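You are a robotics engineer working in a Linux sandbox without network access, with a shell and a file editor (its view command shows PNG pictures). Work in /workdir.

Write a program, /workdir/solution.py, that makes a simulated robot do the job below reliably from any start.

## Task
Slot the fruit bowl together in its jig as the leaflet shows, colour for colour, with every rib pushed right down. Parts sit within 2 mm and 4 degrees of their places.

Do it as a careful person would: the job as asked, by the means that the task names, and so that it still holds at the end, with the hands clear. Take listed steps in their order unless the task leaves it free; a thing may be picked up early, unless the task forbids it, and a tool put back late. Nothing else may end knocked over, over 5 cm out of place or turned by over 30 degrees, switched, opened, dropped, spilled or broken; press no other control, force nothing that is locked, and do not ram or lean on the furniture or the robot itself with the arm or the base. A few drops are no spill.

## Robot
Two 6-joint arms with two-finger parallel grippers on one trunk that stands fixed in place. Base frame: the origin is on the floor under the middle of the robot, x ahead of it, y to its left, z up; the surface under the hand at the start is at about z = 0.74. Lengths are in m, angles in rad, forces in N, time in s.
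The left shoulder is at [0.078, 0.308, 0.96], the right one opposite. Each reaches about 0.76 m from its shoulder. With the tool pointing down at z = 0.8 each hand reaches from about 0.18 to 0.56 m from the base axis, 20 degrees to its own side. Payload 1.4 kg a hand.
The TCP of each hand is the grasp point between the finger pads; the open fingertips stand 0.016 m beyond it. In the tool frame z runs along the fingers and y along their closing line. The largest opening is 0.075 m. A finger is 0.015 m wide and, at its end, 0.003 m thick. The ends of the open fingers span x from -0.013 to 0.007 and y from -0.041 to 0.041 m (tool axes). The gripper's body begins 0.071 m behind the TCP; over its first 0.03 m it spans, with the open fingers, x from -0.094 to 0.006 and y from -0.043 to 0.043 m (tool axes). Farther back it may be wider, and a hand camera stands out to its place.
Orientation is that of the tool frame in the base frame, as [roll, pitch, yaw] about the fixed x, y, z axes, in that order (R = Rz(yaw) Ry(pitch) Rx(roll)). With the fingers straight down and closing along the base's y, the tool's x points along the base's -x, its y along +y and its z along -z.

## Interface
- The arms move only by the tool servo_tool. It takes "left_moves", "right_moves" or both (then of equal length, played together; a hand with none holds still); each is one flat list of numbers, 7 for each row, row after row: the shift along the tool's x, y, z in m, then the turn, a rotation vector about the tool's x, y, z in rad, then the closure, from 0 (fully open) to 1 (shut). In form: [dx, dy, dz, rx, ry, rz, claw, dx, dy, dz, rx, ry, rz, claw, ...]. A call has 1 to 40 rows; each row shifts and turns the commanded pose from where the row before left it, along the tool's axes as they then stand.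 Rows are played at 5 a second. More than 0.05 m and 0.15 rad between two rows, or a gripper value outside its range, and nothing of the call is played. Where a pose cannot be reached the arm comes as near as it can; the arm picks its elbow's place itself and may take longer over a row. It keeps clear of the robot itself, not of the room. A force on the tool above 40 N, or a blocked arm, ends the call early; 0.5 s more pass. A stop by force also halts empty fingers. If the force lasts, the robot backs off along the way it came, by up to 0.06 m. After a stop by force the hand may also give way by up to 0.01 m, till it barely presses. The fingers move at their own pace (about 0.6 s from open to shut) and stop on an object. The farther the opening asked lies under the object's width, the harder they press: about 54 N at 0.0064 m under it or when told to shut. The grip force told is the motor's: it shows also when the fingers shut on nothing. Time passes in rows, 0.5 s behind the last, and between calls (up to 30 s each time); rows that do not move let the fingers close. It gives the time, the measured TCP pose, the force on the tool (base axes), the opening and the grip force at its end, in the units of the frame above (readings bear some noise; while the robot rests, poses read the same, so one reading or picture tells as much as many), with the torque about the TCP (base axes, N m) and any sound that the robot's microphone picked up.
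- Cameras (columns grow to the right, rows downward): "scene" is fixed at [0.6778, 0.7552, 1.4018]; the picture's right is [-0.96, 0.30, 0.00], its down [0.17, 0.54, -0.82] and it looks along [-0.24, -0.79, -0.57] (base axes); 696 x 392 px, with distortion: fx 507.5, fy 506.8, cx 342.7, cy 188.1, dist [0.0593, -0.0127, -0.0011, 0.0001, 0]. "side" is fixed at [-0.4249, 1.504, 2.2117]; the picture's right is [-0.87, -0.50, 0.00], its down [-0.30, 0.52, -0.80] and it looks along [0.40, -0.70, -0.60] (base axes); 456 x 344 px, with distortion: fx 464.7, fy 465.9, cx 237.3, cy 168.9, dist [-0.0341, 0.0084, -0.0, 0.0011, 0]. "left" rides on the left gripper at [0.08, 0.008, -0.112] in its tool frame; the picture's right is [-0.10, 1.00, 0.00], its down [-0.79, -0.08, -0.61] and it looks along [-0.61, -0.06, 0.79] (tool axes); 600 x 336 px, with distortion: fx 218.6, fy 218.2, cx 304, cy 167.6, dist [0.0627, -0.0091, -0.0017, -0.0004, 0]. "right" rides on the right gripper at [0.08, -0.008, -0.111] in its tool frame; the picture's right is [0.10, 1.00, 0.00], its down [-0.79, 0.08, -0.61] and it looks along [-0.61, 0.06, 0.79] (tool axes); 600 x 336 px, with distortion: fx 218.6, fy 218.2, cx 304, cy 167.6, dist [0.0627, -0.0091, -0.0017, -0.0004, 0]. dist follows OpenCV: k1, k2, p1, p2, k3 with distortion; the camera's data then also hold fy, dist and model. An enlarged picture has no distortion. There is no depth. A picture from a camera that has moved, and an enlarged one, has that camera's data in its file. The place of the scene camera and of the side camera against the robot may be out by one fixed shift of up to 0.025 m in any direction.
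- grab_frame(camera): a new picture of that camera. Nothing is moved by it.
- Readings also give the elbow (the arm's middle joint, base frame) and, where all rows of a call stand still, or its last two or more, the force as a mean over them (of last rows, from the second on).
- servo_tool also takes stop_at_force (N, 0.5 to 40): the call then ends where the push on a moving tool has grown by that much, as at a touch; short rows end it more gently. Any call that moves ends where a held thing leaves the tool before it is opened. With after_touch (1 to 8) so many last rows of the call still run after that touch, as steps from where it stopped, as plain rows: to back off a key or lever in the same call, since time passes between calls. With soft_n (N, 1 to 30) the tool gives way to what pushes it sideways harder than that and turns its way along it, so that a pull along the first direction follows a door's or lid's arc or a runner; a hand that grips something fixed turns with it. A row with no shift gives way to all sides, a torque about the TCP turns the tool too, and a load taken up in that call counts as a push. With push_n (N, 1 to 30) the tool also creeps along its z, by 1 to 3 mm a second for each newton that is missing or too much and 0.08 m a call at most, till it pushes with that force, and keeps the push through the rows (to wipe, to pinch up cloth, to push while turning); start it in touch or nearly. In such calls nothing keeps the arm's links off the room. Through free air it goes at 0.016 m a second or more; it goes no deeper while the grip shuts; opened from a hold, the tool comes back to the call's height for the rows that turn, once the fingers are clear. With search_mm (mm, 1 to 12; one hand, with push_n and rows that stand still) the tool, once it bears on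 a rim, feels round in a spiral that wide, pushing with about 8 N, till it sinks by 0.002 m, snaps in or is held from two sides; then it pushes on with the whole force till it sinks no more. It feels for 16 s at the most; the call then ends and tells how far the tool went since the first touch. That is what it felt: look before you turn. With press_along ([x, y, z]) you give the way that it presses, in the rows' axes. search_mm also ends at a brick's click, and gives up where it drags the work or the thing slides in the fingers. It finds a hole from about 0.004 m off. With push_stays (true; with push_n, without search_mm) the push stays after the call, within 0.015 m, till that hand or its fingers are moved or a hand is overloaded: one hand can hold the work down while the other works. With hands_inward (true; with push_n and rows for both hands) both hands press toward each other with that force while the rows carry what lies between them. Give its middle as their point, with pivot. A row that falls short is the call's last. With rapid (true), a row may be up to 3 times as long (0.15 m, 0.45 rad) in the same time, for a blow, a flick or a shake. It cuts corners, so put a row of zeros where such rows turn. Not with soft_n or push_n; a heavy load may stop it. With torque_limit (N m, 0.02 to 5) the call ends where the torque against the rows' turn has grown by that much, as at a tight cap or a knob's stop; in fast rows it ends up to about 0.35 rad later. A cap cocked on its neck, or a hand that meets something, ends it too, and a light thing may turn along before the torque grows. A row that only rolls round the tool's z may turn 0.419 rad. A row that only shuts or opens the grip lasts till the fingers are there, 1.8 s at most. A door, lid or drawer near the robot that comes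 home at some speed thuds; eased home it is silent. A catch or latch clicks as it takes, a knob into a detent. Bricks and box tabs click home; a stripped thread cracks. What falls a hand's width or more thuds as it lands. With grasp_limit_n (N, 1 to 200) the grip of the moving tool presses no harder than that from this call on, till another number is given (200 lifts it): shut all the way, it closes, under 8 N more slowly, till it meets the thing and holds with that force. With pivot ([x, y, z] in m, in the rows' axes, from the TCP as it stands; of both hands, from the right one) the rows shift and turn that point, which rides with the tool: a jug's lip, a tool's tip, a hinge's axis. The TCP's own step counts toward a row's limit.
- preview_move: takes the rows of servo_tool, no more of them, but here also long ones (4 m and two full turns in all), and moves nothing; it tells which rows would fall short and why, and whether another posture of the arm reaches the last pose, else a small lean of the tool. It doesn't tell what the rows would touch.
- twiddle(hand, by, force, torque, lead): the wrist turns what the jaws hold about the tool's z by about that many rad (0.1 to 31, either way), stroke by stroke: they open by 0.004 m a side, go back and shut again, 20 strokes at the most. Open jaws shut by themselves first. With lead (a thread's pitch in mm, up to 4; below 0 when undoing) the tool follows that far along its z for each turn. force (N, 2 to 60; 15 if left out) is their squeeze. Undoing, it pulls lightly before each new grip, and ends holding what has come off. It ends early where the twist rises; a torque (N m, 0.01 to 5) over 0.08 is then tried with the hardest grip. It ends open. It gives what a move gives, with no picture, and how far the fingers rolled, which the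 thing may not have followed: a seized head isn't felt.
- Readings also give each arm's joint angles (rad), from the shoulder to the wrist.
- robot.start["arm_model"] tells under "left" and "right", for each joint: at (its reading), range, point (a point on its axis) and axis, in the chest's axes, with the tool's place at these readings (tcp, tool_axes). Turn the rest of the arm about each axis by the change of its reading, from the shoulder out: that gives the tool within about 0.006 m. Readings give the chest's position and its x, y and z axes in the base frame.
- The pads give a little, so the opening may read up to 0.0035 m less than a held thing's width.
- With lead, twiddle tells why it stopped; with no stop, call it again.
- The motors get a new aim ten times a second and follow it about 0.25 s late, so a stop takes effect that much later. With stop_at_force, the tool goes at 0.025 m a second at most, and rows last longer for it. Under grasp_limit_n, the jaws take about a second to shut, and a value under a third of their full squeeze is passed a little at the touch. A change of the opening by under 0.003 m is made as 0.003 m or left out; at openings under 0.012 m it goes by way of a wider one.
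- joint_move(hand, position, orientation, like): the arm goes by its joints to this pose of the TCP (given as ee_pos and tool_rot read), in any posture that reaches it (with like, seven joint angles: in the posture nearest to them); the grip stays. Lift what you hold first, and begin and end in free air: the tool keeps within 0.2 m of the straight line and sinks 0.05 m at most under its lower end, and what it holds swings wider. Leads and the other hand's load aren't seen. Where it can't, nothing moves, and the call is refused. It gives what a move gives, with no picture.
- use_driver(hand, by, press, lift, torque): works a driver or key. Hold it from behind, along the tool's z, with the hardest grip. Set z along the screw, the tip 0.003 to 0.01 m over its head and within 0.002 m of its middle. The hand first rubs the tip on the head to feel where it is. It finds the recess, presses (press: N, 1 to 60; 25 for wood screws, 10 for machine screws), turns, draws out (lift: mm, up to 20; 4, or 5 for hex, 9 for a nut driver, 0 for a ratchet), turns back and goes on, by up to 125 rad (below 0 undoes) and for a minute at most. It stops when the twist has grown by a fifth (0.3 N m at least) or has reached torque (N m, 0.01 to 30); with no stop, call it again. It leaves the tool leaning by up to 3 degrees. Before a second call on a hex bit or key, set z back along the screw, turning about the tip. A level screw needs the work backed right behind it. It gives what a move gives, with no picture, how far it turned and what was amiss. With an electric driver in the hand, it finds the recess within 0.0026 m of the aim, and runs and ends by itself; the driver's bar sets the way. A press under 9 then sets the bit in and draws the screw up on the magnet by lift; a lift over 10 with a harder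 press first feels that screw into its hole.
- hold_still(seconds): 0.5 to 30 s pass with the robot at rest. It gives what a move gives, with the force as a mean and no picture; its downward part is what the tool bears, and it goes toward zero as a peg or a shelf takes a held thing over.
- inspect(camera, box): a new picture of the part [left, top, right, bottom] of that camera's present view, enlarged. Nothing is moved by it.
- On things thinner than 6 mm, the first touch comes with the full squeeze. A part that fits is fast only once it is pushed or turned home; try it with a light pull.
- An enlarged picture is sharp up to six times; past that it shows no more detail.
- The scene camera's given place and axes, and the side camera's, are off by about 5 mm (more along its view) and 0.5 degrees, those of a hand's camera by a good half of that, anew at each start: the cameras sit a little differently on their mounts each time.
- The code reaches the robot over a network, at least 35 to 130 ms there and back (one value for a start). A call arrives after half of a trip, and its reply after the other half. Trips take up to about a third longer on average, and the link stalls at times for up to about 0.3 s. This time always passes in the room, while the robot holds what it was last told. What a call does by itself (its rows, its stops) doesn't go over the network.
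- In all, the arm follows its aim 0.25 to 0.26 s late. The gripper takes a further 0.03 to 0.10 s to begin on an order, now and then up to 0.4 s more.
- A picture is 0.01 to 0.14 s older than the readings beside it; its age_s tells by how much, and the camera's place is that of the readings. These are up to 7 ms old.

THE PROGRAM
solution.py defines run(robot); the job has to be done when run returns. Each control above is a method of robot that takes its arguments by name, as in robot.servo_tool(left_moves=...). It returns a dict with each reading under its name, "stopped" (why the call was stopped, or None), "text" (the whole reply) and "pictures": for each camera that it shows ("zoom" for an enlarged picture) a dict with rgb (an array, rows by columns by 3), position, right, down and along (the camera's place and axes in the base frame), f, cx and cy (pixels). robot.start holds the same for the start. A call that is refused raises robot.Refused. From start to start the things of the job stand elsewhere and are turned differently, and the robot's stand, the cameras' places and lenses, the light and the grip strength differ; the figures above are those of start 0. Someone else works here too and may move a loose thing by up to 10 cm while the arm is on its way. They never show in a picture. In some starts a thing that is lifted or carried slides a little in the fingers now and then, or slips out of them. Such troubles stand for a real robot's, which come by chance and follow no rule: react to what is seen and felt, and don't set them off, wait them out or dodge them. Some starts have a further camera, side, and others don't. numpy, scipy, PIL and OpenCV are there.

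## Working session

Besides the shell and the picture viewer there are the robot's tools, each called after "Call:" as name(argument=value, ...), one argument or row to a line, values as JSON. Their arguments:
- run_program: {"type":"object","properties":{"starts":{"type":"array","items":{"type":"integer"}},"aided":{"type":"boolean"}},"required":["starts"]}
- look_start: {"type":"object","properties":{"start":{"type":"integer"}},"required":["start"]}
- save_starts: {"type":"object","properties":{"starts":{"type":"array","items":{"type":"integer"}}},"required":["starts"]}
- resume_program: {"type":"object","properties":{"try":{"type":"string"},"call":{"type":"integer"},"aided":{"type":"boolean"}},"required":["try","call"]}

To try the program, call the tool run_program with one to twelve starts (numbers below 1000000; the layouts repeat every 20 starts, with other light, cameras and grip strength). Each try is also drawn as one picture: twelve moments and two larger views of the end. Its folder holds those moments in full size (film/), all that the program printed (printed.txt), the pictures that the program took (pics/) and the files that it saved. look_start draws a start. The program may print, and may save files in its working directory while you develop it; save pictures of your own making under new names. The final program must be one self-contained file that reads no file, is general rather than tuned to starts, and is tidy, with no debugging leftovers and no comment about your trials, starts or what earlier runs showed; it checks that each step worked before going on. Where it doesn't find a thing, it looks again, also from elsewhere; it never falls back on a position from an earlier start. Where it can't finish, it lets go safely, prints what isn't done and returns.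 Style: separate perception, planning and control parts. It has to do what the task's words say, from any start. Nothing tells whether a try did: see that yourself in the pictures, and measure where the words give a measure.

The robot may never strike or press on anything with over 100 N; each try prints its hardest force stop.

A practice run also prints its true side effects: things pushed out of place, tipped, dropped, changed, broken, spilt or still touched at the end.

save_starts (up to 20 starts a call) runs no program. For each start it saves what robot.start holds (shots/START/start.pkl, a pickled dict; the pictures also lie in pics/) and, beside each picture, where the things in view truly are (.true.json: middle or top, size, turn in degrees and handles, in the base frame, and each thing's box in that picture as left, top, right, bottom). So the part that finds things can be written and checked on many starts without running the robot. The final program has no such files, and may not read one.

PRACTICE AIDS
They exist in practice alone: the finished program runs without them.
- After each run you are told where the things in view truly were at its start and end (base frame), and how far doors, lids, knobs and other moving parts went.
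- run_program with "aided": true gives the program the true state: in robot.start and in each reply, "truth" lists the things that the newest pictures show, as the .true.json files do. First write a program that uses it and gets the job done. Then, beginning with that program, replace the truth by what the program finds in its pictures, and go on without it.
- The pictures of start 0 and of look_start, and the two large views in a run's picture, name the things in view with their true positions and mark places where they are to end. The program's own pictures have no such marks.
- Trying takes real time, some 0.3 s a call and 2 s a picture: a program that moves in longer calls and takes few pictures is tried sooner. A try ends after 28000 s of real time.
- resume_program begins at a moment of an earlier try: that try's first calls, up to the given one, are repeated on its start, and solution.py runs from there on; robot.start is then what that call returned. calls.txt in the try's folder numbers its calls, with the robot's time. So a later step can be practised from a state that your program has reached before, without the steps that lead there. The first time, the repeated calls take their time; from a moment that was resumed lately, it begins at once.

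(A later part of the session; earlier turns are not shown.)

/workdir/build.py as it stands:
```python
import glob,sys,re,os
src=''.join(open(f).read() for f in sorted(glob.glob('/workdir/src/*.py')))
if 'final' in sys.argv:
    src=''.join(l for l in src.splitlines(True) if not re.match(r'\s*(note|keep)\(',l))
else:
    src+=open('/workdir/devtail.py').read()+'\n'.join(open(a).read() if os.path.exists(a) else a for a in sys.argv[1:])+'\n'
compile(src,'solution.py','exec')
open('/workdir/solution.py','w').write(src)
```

```bash
cd /workdir && python3 build.py final && sed -n 1,620p solution.py
```

```text
"""Slots the fruit bowl together in its jig.

The file has five parts: geometry, the things of the job, perception, planning and control.
Poses are 4 x 4 matrices in the robot's base frame. A rib's own x runs along it, z points up
and its origin is the middle of its lower edge.
"""
import contextlib
import dataclasses
import functools
import itertools

import cv2
import numpy as np
from scipy.optimize import linear_sum_assignment
from scipy.spatial.transform import Rotation

# ======================================================================================
# Geometry
# ======================================================================================

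MM = 0.001
DEG = np.pi / 180
X, Y, Z = np.eye(3)


def turn(rotvec):
    return cv2.Rodrigues(np.asarray(rotvec, float))[0]


def rotvec(R):
    return Rotation.from_matrix(R).as_rotvec()


def frame(p=(0, 0, 0), R=None):
    T = np.eye(4)
    T[:3, 3] = p
    if R is not None:
        T[:3, :3] = R
    return T


def shift(x=0.0, y=0.0, z=0.0):
    return frame((x, y, z))


def raised(pose, height):
    return shift(z=height) @ pose


def spin(axis, angle):
    return frame(R=turn(axis * angle))


inv = np.linalg.inv
FLIP = spin(Z, np.pi)


def carry(T, points):
    return np.asarray(points) @ np.swapaxes(T[..., :3, :3], -1, -2) + (T[:3, 3] if T.ndim == 2 else T[:, None, :3, 3])


def nudge(step):
    """The pose change made of a shift (first three numbers) and a rotation vector."""
    return frame(step[:3], turn(step[3:]))


def gap(A, B):
    """The step, in the axes of A, that leads from pose A to pose B."""
    D = inv(A) @ B
    return np.concatenate([D[..., :3, 3], rotvec(D[..., :3, :3])], axis=-1)


def line(A, B, mm=20, degrees=5):
    """Poses on the straight way from A to B, B included, no farther apart than this."""
    step = gap(A, B)
    count = int(max(np.linalg.norm(step[:3]) / (mm * MM), np.linalg.norm(step[3:]) / (degrees * DEG))) + 1
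    return [A @ nudge(step * (k + 1) / count) for k in range(count)]


def grid(xs, ys, zs):
    """All points with these coordinates (mm)."""
    return np.stack(np.meshgrid(xs, ys, zs, indexing="ij"), -1).reshape(-1, 3) * MM


def sigma(mm, degrees):
    return np.r_[np.broadcast_to(mm, 3) * MM, np.broadcast_to(degrees, 3) * DEG]


class Solid:
    """A flat outline in x and z (counter-clockwise), drawn out along y, with points sampled on its edges."""

    def __init__(self, outline, thickness, colour=np.zeros((2, 3)), place=np.eye(4), spacing=2.5 * MM):
        n = len(outline)
        this, after = np.arange(n), (np.arange(n) + 1) % n
        front = np.c_[outline[:, 0], np.full(n, -thickness / 2), outline[:, 1]]
        self.corners = carry(place, np.r_[front, front + thickness * Y])
        run = front[after] - front
        rim = np.cross(Y, run / np.linalg.norm(run, axis=1)[:, None])
        self.normals = np.r_[rim, [-Y, Y]] @ place[:3, :3].T
        self.faces = list(np.c_[this, after, after + n, this + n]) + [this, this + n]
        self.anchor = np.array([face[0] for face in self.faces])
        self.levels = (self.normals * self.corners[self.anchor]).sum(1, keepdims=True)
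        self.colour, self.light = np.asarray(colour, float), np.ones((n + 2, 1))
        edges = [(i + side * n, after[i] + side * n, i, n + side) for i in this for side in (0, 1)]
        edges += [(after[i], after[i] + n, i, after[i]) for i in this if rim[i] @ rim[after[i]] < 0.9]
        rows, parts = [], []
        for edge in edges:
            count = int(np.linalg.norm(self.corners[edge[1]] - self.corners[edge[0]]) / spacing + 0.4)
            rows += [edge] * count
            parts += [(k + 0.5) / count for k in range(count)]
        rows = np.array(rows)
        start, end = self.corners[rows[:, 0]], self.corners[rows[:, 1]]
        self.points = start + (end - start) * np.array(parts)[:, None]
        self.tangents = (end - start) / np.linalg.norm(end - start, axis=1)[:, None]
        self.beside = rows[:, 2:]

    def distance(self, points):
        """How near these points come to the solid, which must be convex (below 0: inside)."""
        return (self.normals @ points.T - self.levels).max(0).min(initial=1.0)


class Body:
    """Something rigid with a pose. In pictures, bodies that are not `modelled` only hide others."""

    def __init__(self, solids=(), pose=np.eye(4), modelled=True):
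        self.solids, self.pose, self.modelled, self.held = list(solids), pose.copy(), modelled, False

    def points(self, pose=None):
        return carry(self.pose if pose is None else pose, np.concatenate([solid.points for solid in self.solids]))


# ======================================================================================
# The things of the job (lengths in this part are in mm unless multiplied by MM)
# ======================================================================================

TABLE_HEIGHT, TABLE_EDGE = 0.741, 0.2
WORK_MIDDLE = (0.52, 0.0)
PLATE = 8
THICKNESS, SLOT, CHAMFER, PITCH = 6, 6.55, 1.55, 34
COMB_PLACES, COMB_HEIGHT, COMB_FLOOR = (-51, 51), 20, 8.2
RACK_PITCH, RACK_SLOT = 32, 8.4

# The leaflet, step by step: which ribs, and how far from the bowl's middle they stand.
LEAFLET = [("long", "walnut", 17), ("long", "padauk", 51), ("long", "maple", 85),
           ("short", "walnut", 0), ("short", "padauk", 34), ("short", "oak", 68), ("short", "maple", 102)]

# The look of upright and of level faces, and the share of the light that gets into a rib's slots.
TABLE_COLOUR, GRIPPER_COLOUR, SLOT_SHADE = (195, 195, 200), (42, 42, 45), 0.6
COLOURS = {"walnut": [(55, 40, 32), (85, 65, 58)], "padauk": [(135, 52, 40), (160, 72, 60)],
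           "oak": [(140, 105, 58), (180, 145, 95)], "maple": [(160, 153, 143), (205, 202, 195)],
           "plate": [(88, 96, 110), (132, 142, 160)], "comb": [(98, 106, 120), (195, 200, 215)]}


def slotted(height, start, end, slots, inward):
    """An edge that follows height(x) from start to end, with chamfered slots given as (x, floor)."""
    points = []
    for middle, floor in list(slots) + [(end + SLOT / 2 + CHAMFER, None)]:
        stop = middle - SLOT / 2 - CHAMFER
        points += [(x, height(x)) for x in np.linspace(start, stop, 2 + int((stop - start) / 5))]
        if floor is not None:
            left, right = middle - SLOT / 2, middle + SLOT / 2
            points += [(left, height(left) + inward * CHAMFER), (left, floor),
                       (right, floor), (right, height(right) + inward * CHAMFER)]
            start = right + CHAMFER
    return points


def outline(lower, upper, half_length, end_height):
    """Joins a lower and an upper edge; the upper corners are chamfered."""
    corner = end_height - CHAMFER
    return np.array(lower + [(half_length, corner)] + upper[::-1] + [(-half_length, corner)]) * MM


def rectangle(left, right, low, high):
    return np.array([(left, low), (right, low), (right, high), (left, high)]) * MM


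class Pattern:
    """One kind of rib: an upright slice of the bowl, `offset` from its middle."""

    def __init__(self, kind, wood, offset):
        self.name, self.kind, self.wood, self.offset = f"{kind} {wood} rib", kind, wood, offset
        self.along, self.across = (140, 124) if kind == "long" else (124, 140)
        self.half_length = end = self.along * (1 - (offset / self.across) ** 3) ** (1 / 3)
        self.crossings = PITCH * (np.arange(-3, 4) if kind == "long" else np.arange(-2.5, 3))
        laps = [(x, (self.top(x) + self.bottom(x)) / 2) for x in self.crossings]
        above, below = (laps, [(x, COMB_FLOOR) for x in COMB_PLACES]) if kind == "long" else ([], laps)
        edge = outline(slotted(self.bottom, -end, end, below, 1),
                       slotted(self.top, CHAMFER - end, end - CHAMFER, above, -1), end, self.top(end))
        self.solid = Solid(edge, THICKNESS * MM, COLOURS[wood])
        slot_walls = (np.abs(self.solid.normals[:-2, 0]) > 0.99) & (np.abs(edge[:, 0]) < (end - 1) * MM)
        self.solid.light[:-2][slot_walls] = SLOT_SHADE
        lower = [(x, self.bottom(x)) for x in end * np.array([-1, -0.9, -0.75, -0.55, 0.55, 0.75, 0.9, 1])]
        self.hull = Solid(np.array(lower + [(end, self.top(end)), (-end, self.top(end))]) * MM, THICKNESS * MM)

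    def radius(self, x):
        return ((abs(x) / self.along) ** 3 + (self.offset / self.across) ** 3) ** (1 / 3)

    def top(self, x):
        return 30 + 42 * self.radius(x) ** 2.2

    def bottom(self, x):
        return 50.4 * (max(0, self.radius(x) - 0.75) / 0.25) ** 2.14

    def seats(self):
        """Where ribs of this kind belong, in the jig's frame."""
        offsets = sorted({-self.offset * MM, self.offset * MM})
        return [shift(x=d) @ spin(Z, -90 * DEG) if self.kind == "long" else shift(y=d) for d in offsets]

    def entry_heights(self):
        """How high over its seat (m) the rib can first touch, and where it has to be in line both ways."""
        if self.kind == "long":
            return COMB_HEIGHT * MM, (COMB_HEIGHT - COMB_FLOOR) * MM
        height = max(self.top(x) - self.bottom(x) for x in self.crossings)
        return height * MM, height / 2 * MM

    def blunt_height(self):
        """How high over its seat (m) a tooth without a lead-in meets the rib below; None if it has no such tooth."""
        slot = self.crossings[-1]
        tooth = slot + SLOT / 2
        if self.kind == "short" and self.bottom(tooth + CHAMFER) - self.bottom(tooth) > CHAMFER / 2:
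            return ((self.top(slot) + self.bottom(slot)) / 2 - self.bottom(tooth + CHAMFER)) * MM
        return None

    def is_perched(self, error):
        """Whether the rib, so far off its seat, stands on the floors of the combs' slots instead of astride them."""
        return self.kind == "long" and error[2] > (COMB_FLOOR - 1.2) * MM and abs(error[0]) > 1.2 * MM

    def is_engaged(self, error):
        """Whether the rib, so far off its seat, is surely in all its slots."""
        gate, height, pitch = self.entry_heights()[1], error[2], abs(error[4])
        if self.kind == "long":
            return height + COMB_PLACES[-1] * MM * pitch < gate - 3 * MM and not self.is_perched(error)
        return height + self.crossings[-1] * MM * pitch < min(0.65 * gate, (self.blunt_height() or gate) - 4 * MM)


KINDS = ("long", "short")
PATTERNS = [Pattern(*step) for step in LEAFLET]


class Rib(Body):
    def __init__(self, pattern, pose):
        super().__init__([pattern.solid], pose)
        self.pattern, self.lost = pattern, False
        self.unlike = dict.fromkeys(COLOURS, 0.0)

    def middle(self):
        return carry(self.pose, Z * 25 * MM)


def jig_solids():
    """The plate, whose top is the frame's z = 0, and the two combs, which run along x."""
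    slots = [(x, COMB_FLOOR) for x in PITCH * np.arange(-2.5, 3)]
    comb = outline([(-104, 0), (104, 0)], slotted(lambda x: COMB_HEIGHT, CHAMFER - 104, 104 - CHAMFER, slots, -1),
                   104, COMB_HEIGHT)
    return [Solid(rectangle(-115, 115, -PLATE, 0), 260 * MM, COLOURS["plate"])] + [
        Solid(comb, THICKNESS * MM, COLOURS["comb"], shift(y=y * MM)) for y in COMB_PLACES]


def rack_slots(count):
    return [shift(y=(k - (count - 1) / 2) * RACK_PITCH * MM) for k in range(count)]


def rack_solids(count):
    """A base, whose top is the frame's z = 0, and blocks with a slot along x between each two."""
    middles = [slot[1, 3] / MM for slot in rack_slots(count)]
    end = middles[-1] + RACK_SLOT / 2 + 18
    walls = [-end] + [y + side * RACK_SLOT / 2 for y in middles for side in (-1, 1)] + [end]
    return [Solid(rectangle(-50, 50, -PLATE, 0), 2 * end * MM, COLOURS["plate"])] + [
        Solid(rectangle(-36, 36, 0, 11.8), (b - a) * MM, COLOURS["plate"], shift(y=(a + b) / 2 * MM))
        for a, b in zip(walls[::2], walls[1::2])]


WIDEST = 75
FINGERTIP = 16


class Gripper:
    """Convex pieces that enclose the gripper in the tool frame, with the fingers this far apart."""

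    FINGER = [([(-15, 7), (6.5, 7), (6.5, 16), (-6, 16)], 4.5), ([(-27, -5), (6.5, -5), (6.5, 7), (-15, 7)], 6.5),
              ([(-42, -20), (6.5, -20), (6.5, -5), (-27, -5)], 12), ([(-57, -35), (6.5, -35), (6.5, -20), (-42, -20)], 18),
              ([(-94, -62), (6.5, -62), (6.5, -35), (-57, -35), (-94, -47)], 23)]
    HOUSING = [(rectangle(-94, 6, -90, -62), 86), (rectangle(-76, -12, -205, -90), 64),
               (rectangle(-12, 80, -130, -114), 24), (rectangle(74, 102, -136, -108), 40)]

    def __init__(self, opening):
        self.fingers = [Solid(np.array(shape) * MM, thick * MM, place=shift(y=side * (opening + thick) / 2 * MM),
                              spacing=6 * MM) for shape, thick in self.FINGER for side in (-1, 1)]
        self.housing = [Solid(shape, width * MM, spacing=6 * MM) for shape, width in self.HOUSING]
        self.solids = self.fingers + self.housing


gripper = functools.cache(Gripper)


def fingertip(tool):
    return (tool @ shift(z=FINGERTIP * MM))[..., :3, 3]


def by_faces(hold):
    """Whether a tool at this pose in a rib's frame shuts on the rib's faces, and not on its edges."""
    return np.abs(hold[..., 1, 1]) > 0.7



# ======================================================================================
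# Perception: fitting the model's edges to pictures
# ======================================================================================

def camera_pose(picture):
    axes = np.transpose([picture["right"], picture["down"], picture["along"]])
    return frame(picture["position"], Rotation.from_matrix(axes).as_matrix())


class View:
    """A picture without distortion, taken by the camera `eye` (a Body)."""

    def __init__(self, picture, eye, zoom=1.0):
        self.eye = eye
        self.focal = np.array([picture["f"], picture.get("fy", picture["f"])])
        self.centre = np.array([picture["cx"], picture["cy"]])
        rgb = np.ascontiguousarray(picture["rgb"])
        if picture.get("dist") is not None:
            K = np.array([[self.focal[0], 0, self.centre[0]], [0, self.focal[1], self.centre[1]], [0, 0, 1]])
            maps = cv2.initUndistortRectifyMap(K, np.asarray(picture["dist"], float), None, K,
                                               rgb.shape[1::-1], cv2.CV_32FC1)
            rgb = cv2.remap(rgb, *maps, cv2.INTER_CUBIC)
            self.valid = ((maps[0] > 1) & (maps[0] < rgb.shape[1] - 2) & (maps[1] > 1) & (maps[1] < rgb.shape[0] - 2))
        else:
            self.valid = np.ones(rgb.shape[:2], bool)
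        self.rgb = cv2.GaussianBlur(rgb.astype(np.float32), (0, 0), 0.6)
        self.size = np.array(rgb.shape[1::-1])
        self.zoom = zoom

    def pixels(self, points):
        return points[..., :2] / points[..., 2:] * self.focal + self.centre

    def sample(self, pixels, image=None):
        pixels = pixels.astype(np.float32)
        return cv2.remap(self.rgb if image is None else image, pixels[..., 0], pixels[..., 1],
                         cv2.INTER_LINEAR, borderMode=cv2.BORDER_REPLICATE)

    def still(self, grippers):
        """Cuts the view loose from its hand, and blanks out the grippers where they now are."""
        self.valid = self.valid & (cv2.dilate((Sketch(self, grippers).face > 0).astype(np.uint8), np.ones((7, 7))) == 0)
        self.eye = Body(pose=self.eye.pose)
        return self


NEAR = 8 * MM


def in_front(polygon):
    """The part of a polygon (camera axes) that lies before the lens."""
    if polygon[:, 2].min() >= NEAR:
        return polygon
    kept = []
    for a, b in zip(polygon, np.roll(polygon, -1, axis=0)):
        if a[2] >= NEAR:
            kept.append(a)
        if (a[2] >= NEAR) != (b[2] >= NEAR):
            kept.append(a + (b - a) * (NEAR - a[2]) / (b[2] - a[2]))
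    return np.array(kept)


class Sketch:
    """What a view would show of these bodies: the nearest face at each pixel, and each face's colour."""

    def __init__(self, view, bodies):
        self.view = view
        width, height = view.size
        self.face = np.zeros((height, width), np.int32)
        self.depth = np.full((height, width), np.inf, np.float32)
        self.drawn = []
        colours, known = [[TABLE_COLOUR]], [[True]]
        count = 1
        for body in bodies:
            for solid in body.solids:
                if self.draw(solid, inv(view.eye.pose) @ body.pose, count):
                    self.drawn.append((body, solid, count))
                    up = np.clip(solid.normals @ body.pose[2, :3], -0.3, 1)[:, None]
                    colours.append((solid.colour[0] + (solid.colour[1] - solid.colour[0]) * up) * solid.light)
                    known.append([body.modelled] * len(up))
                    count += len(up)
        self.colours, self.known = np.concatenate(colours), np.concatenate(known)

    def draw(self, solid, T, first):
        view = self.view
        corners = carry(T, solid.corners)
        if corners[:, 2].max() < NEAR:
            return False
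        normals = solid.normals @ T[:3, :3].T
        offsets = (normals * corners[solid.anchor]).sum(1)
        shown = [k for k in np.flatnonzero(offsets < -1e-6) if corners[solid.faces[k], 2].max() > NEAR]
        shown.sort(key=lambda k: 1 if k >= len(offsets) - 2 else -np.linalg.norm(corners[solid.faces[k]].sum(0)))
        polygons = [view.pixels(in_front(corners[solid.faces[k]])) for k in shown]
        if not polygons:
            return False
        every = np.concatenate(polygons)
        low = np.clip(np.floor(every.min(0)), 0, view.size).astype(int)
        high = np.clip(np.ceil(every.max(0)) + 1, 0, view.size).astype(int)
        if (high <= low).any():
            return False
        patch = np.full((high - low)[::-1], -1, np.int32)
        for k, polygon in zip(shown, polygons):
            cv2.fillPoly(patch, [np.round((polygon - low) * 8).astype(np.int32)], int(k), shift=3)
        v, u = np.nonzero(patch >= 0)
        k = patch[v, u]
        u, v = u + low[0], v + low[1]
        slope = (normals[k, 0] * (u - view.centre[0]) / view.focal[0]
                 + normals[k, 1] * (v - view.centre[1]) / view.focal[1] + normals[k, 2])
        depth = np.clip(offsets[k] / np.minimum(slope, -1e-6), corners[:, 2].min(), corners[:, 2].max())
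        nearer = depth < self.depth[v, u]
        u, v = u[nearer], v[nearer]
        self.depth[v, u], self.face[v, u] = depth[nearer], first + k[nearer]
        return True

    def edges(self):
        """For each drawn solid, the edge points in sight, with their normals and expected colour steps."""
        view = self.view
        for body, solid, first in self.drawn:
            if not body.modelled:
                continue
            T = inv(view.eye.pose) @ body.pose
            points = carry(T, solid.points)
            index = np.flatnonzero(points[:, 2] > 3 * NEAR)
            pixels = view.pixels(points[index])
            inside = ((pixels > 4) & (pixels < view.size - 5)).all(1)
            index, pixels = index[inside], pixels[inside]
            along = view.pixels(points[index] + MM * solid.tangents[index] @ T[:3, :3].T) - pixels
            scale = np.linalg.norm(along, axis=1) + 1e-9
            normals = along[:, ::-1] * (1, -1) / scale[:, None]
            spots = np.round(pixels + normals * np.array([-1.6, 1.6])[:, None, None]).astype(int)
            sides = self.face[spots[..., 1], spots[..., 0]]
            steps = self.colours[sides[1]] - self.colours[sides[0]]
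            own = (sides[:, :, None] == first + solid.beside[index]).any(axis=(0, 2))
            good = (own & self.known[sides].all(0) & view.valid[spots[..., 1], spots[..., 0]].all(0)
                    & (np.linalg.norm(steps, axis=1) > 14))
            if body.held:
                # In the gripper's shadow a rib's rim may be lighter or darker than its face.
                inner = ((sides >= first) & (sides < first + len(solid.faces))).all(0)
                good &= ~inner | (solid.light[solid.beside[index], 0] < 1).any(1)
            if good.any():
                yield body, solid, index[good], pixels[good], normals[good], steps[good], scale[good]


class Marks:
    """The model's edge points in one view, and how much the picture looks like them across each edge."""

    def __init__(self, view, bodies, reach):
        self.view = view
        found = list(Sketch(view, bodies).edges())
        self.bodies = [f[0] for f in found for _ in f[2]]
        if not found:
            return
        self.local = np.concatenate([f[1].points[f[2]] for f in found])
        self.pixels, self.normals, self.steps, scale = (np.concatenate([f[k] for f in found]) for k in (3, 4, 5, 6))
        self.offsets = np.arange(-reach, reach + 1)
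        across = np.arange(-reach - 1, reach + 2)[None, :, None] * self.normals[:, None]
        sideways = (self.normals[:, ::-1] * (1, -1) * np.clip(0.6 * scale, 0.5, 2.5)[:, None])[:, None]
        profile = sum(view.sample(self.pixels[:, None] + across + k * sideways) for k in (-1, 0, 1)) / 3
        slope = profile[:, 2:] - profile[:, :-2]
        contrast = np.linalg.norm(self.steps, axis=1)
        response = np.einsum("ijk,ik->ij", slope, self.steps / contrast[:, None])
        before, here, after = response[:, :-2], response[:, 1:-1], response[:, 2:]
        peak = (here > before) & (here >= after) & (here > 5)
        self.places = self.offsets[1:-1] + np.where(peak, 0.5 * (after - before) / (2 * here - before - after + 1e-6), 0)
        self.strength = peak * np.minimum(1, here / (6 + 0.15 * contrast[:, None])) ** 2
        self.weight = np.minimum(1, scale * 1.2) * np.minimum(1, contrast / 50)
        self.grain = 0.25 * scale

    def members(self, body):
        return np.array([b is body for b in self.bodies], bool)

    def slopes(self, free):
        """How far each point moves across its edge (pixels) for a step of each free body."""
        view = self.view
        J = np.zeros((len(self.local), 6 * len(free)))
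        for body in set(self.bodies):
            rows = self.members(body)
            T = inv(view.eye.pose) @ body.pose
            points = carry(T, self.local[rows])
            flat = self.normals[rows] * view.focal / points[:, 2:]
            pull = np.c_[flat, -(flat * points[:, :2]).sum(1) / points[:, 2]]
            if view.eye in free:
                k = 6 * free.index(view.eye)
                J[rows, k:k + 6] = -np.c_[pull, np.cross(points, pull)]
            if body in free:
                k = 6 * free.index(body)
                pull = pull @ T[:3, :3]
                J[rows, k:k + 6] = np.c_[pull, np.cross(self.local[rows], pull)]
        return J

    def match(self, moved, spread):
        """The likeliest picture edge for each point once it has moved so far, and how good that is."""
        spread = np.hypot(spread, self.grain)[:, None]
        score = self.strength * np.exp(-0.5 * ((self.places - moved[:, None]) / spread) ** 2)
        best = score.argmax(1)
        rows = np.arange(len(best))
        return self.places[rows, best], score[rows, best]


class Belief:
    """What is known beforehand of a body's pose, alone or against another body (sigma: 3 in m, 3 in rad)."""

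    def __init__(self, body, sigma, base=None, at=np.eye(4)):
        self.body, self.base, self.sigma, self.at = body, base, np.asarray(sigma, float), at
        self.expected = (body.pose if base is None else inv(base.pose) @ body.pose) @ at

    def error(self, body_step=np.zeros(6), base_step=np.zeros(6)):
        pose = self.body.pose @ nudge(body_step) @ self.at
        if self.base is not None:
            pose = inv(self.base.pose @ nudge(base_step)) @ pose
        return gap(self.expected, pose) / self.sigma

    def linearised(self, free):
        error = self.error()
        J = np.zeros((6, 6 * len(free)))
        for k, step in enumerate(np.eye(6) * 1e-5):
            if self.body in free:
                J[:, 6 * free.index(self.body) + k] = (self.error(body_step=step) - error) / 1e-5
            if self.base in free:
                J[:, 6 * free.index(self.base) + k] = (self.error(base_step=step) - error) / 1e-5
        return error, J


class Fit:
    """Moves the bodies named in the beliefs till the model's edges lie on those of the pictures."""

    def __init__(self, views, bodies, beliefs, reaches=(8, 4, 3), follow=lambda: None):
        self.free = free = list(dict.fromkeys(belief.body for belief in beliefs))
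        for reach in reaches:
            follow()
            self.marks = [m for m in (Marks(view, bodies, round(reach * view.zoom ** 0.6)) for view in views) if m.bodies]
            slopes = [m.slopes(free) for m in self.marks]
            error, prior = (np.concatenate(part) for part in zip(*(b.linearised(free) for b in beliefs)))
            step = np.zeros(6 * len(free))
            for share in np.geomspace(0.6, 0.15, 8):
                H, g = prior.T @ prior, -prior.T @ error
                for m, J in zip(self.marks, slopes):
                    spread = max(0.7, share * m.offsets[-1])
                    place, score = m.match(J @ step, spread)
                    weighted = J.T * (m.weight * score / (1 + spread + m.grain) ** 2)
                    H, g = H + weighted @ J, g + weighted @ place
                step = np.linalg.solve(H, g)
            for k, body in enumerate(free):
                body.pose = body.pose @ nudge(step[6 * k:6 * k + 6])
        follow()
        self.covariance = np.linalg.inv(H)
        self.scores = [m.match(J @ step, 1.0)[1] for m, J in zip(self.marks, slopes)]

    def tally(self, bodies, eye=None):
        """How much of these bodies' edges the pictures (or those of one eye) bear out, and how much they should."""
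        seen = total = 0.0
        for m, score in zip(self.marks, self.scores):
            if eye in (None, m.view.eye):
                rows = np.any([m.members(body) for body in bodies], axis=0)
                seen, total = seen + m.weight[rows] @ score[rows], total + m.weight[rows].sum()
        return seen, total

    def support(self, *bodies, eye=None):
        seen, total = self.tally(bodies, eye)
        return seen / (total + 10)

    def belies(self, bodies, eye, share):
        """Whether enough of these bodies should be in sight, yet less than this share of their edges is."""
        seen, total = self.tally(bodies, eye)
        return total > 20 and seen < share * (total + 10)

    def covariance_of(self, body):
        k = 6 * self.free.index(body)
        return self.covariance[k:k + 6, k:k + 6]

    def doubt(self, body):
        return np.sqrt(np.diag(self.covariance_of(body)))


# ======================================================================================
# Perception: searching for things
# ======================================================================================

def search(view, bodies, movers, motions, reach=4):
    """How well the picture suits the movers' edges after each of these motions (about 0 to 1)."""
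    marks = Marks(view, bodies, 1)
    rows = np.flatnonzero([body in movers for body in marks.bodies])
    if len(rows) < 20:
        return np.zeros(len(motions))
    rows = rows[np.linspace(0, len(rows) - 1, min(len(rows), 150)).astype(int)]
    points = np.array([carry(marks.bodies[k].pose, marks.local[k]) for k in rows])
    steps = marks.steps[rows]
    steps = steps / (0.4 * (steps ** 2).sum(1, keepdims=True))
    across = reach * marks.normals[rows]
    picture = cv2.GaussianBlur(view.rgb, (0, 0), reach / 2)
    scores = []
    for part in np.array_split(inv(view.eye.pose) @ motions, len(motions) // 4000 + 1):
        seen = carry(part, points)
        seen[..., 2] = np.maximum(seen[..., 2], NEAR)
        pixels = view.pixels(seen)
        change = view.sample(pixels + across, picture) - view.sample(pixels - across, picture)
        inside = ((pixels > 0) & (pixels < view.size)).all(-1)
        scores.append((np.clip(np.einsum("ijk,jk->ij", change, steps), -0.5, 1) * inside).mean(1))
    return np.concatenate(scores)


def best_apart(poses, scores, count, mm, degrees):
    """The best scored poses, each differing by this much from all better ones."""
    poses, kept = poses[np.argsort(-scores)[:2000]], []
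    while len(poses) and len(kept) < count:
        kept.append(poses[0])
        poses = poses[(np.abs(gap(poses[0], poses)) > sigma(mm, degrees)).any(1)]
    return kept


def steps(*ranges):
    """All pose changes made of these shifts (mm) and turns (degrees), one range for each of the six."""
    table = np.array(list(itertools.product(*map(np.atleast_1d, ranges)))) * sigma(1, 1)
    changes = np.tile(np.eye(4), (len(table), 1, 1))
    changes[:, :3, 3], changes[:, :3, :3] = table[:, :3], Rotation.from_rotvec(table[:, 3:]).as_matrix()
    return changes
```

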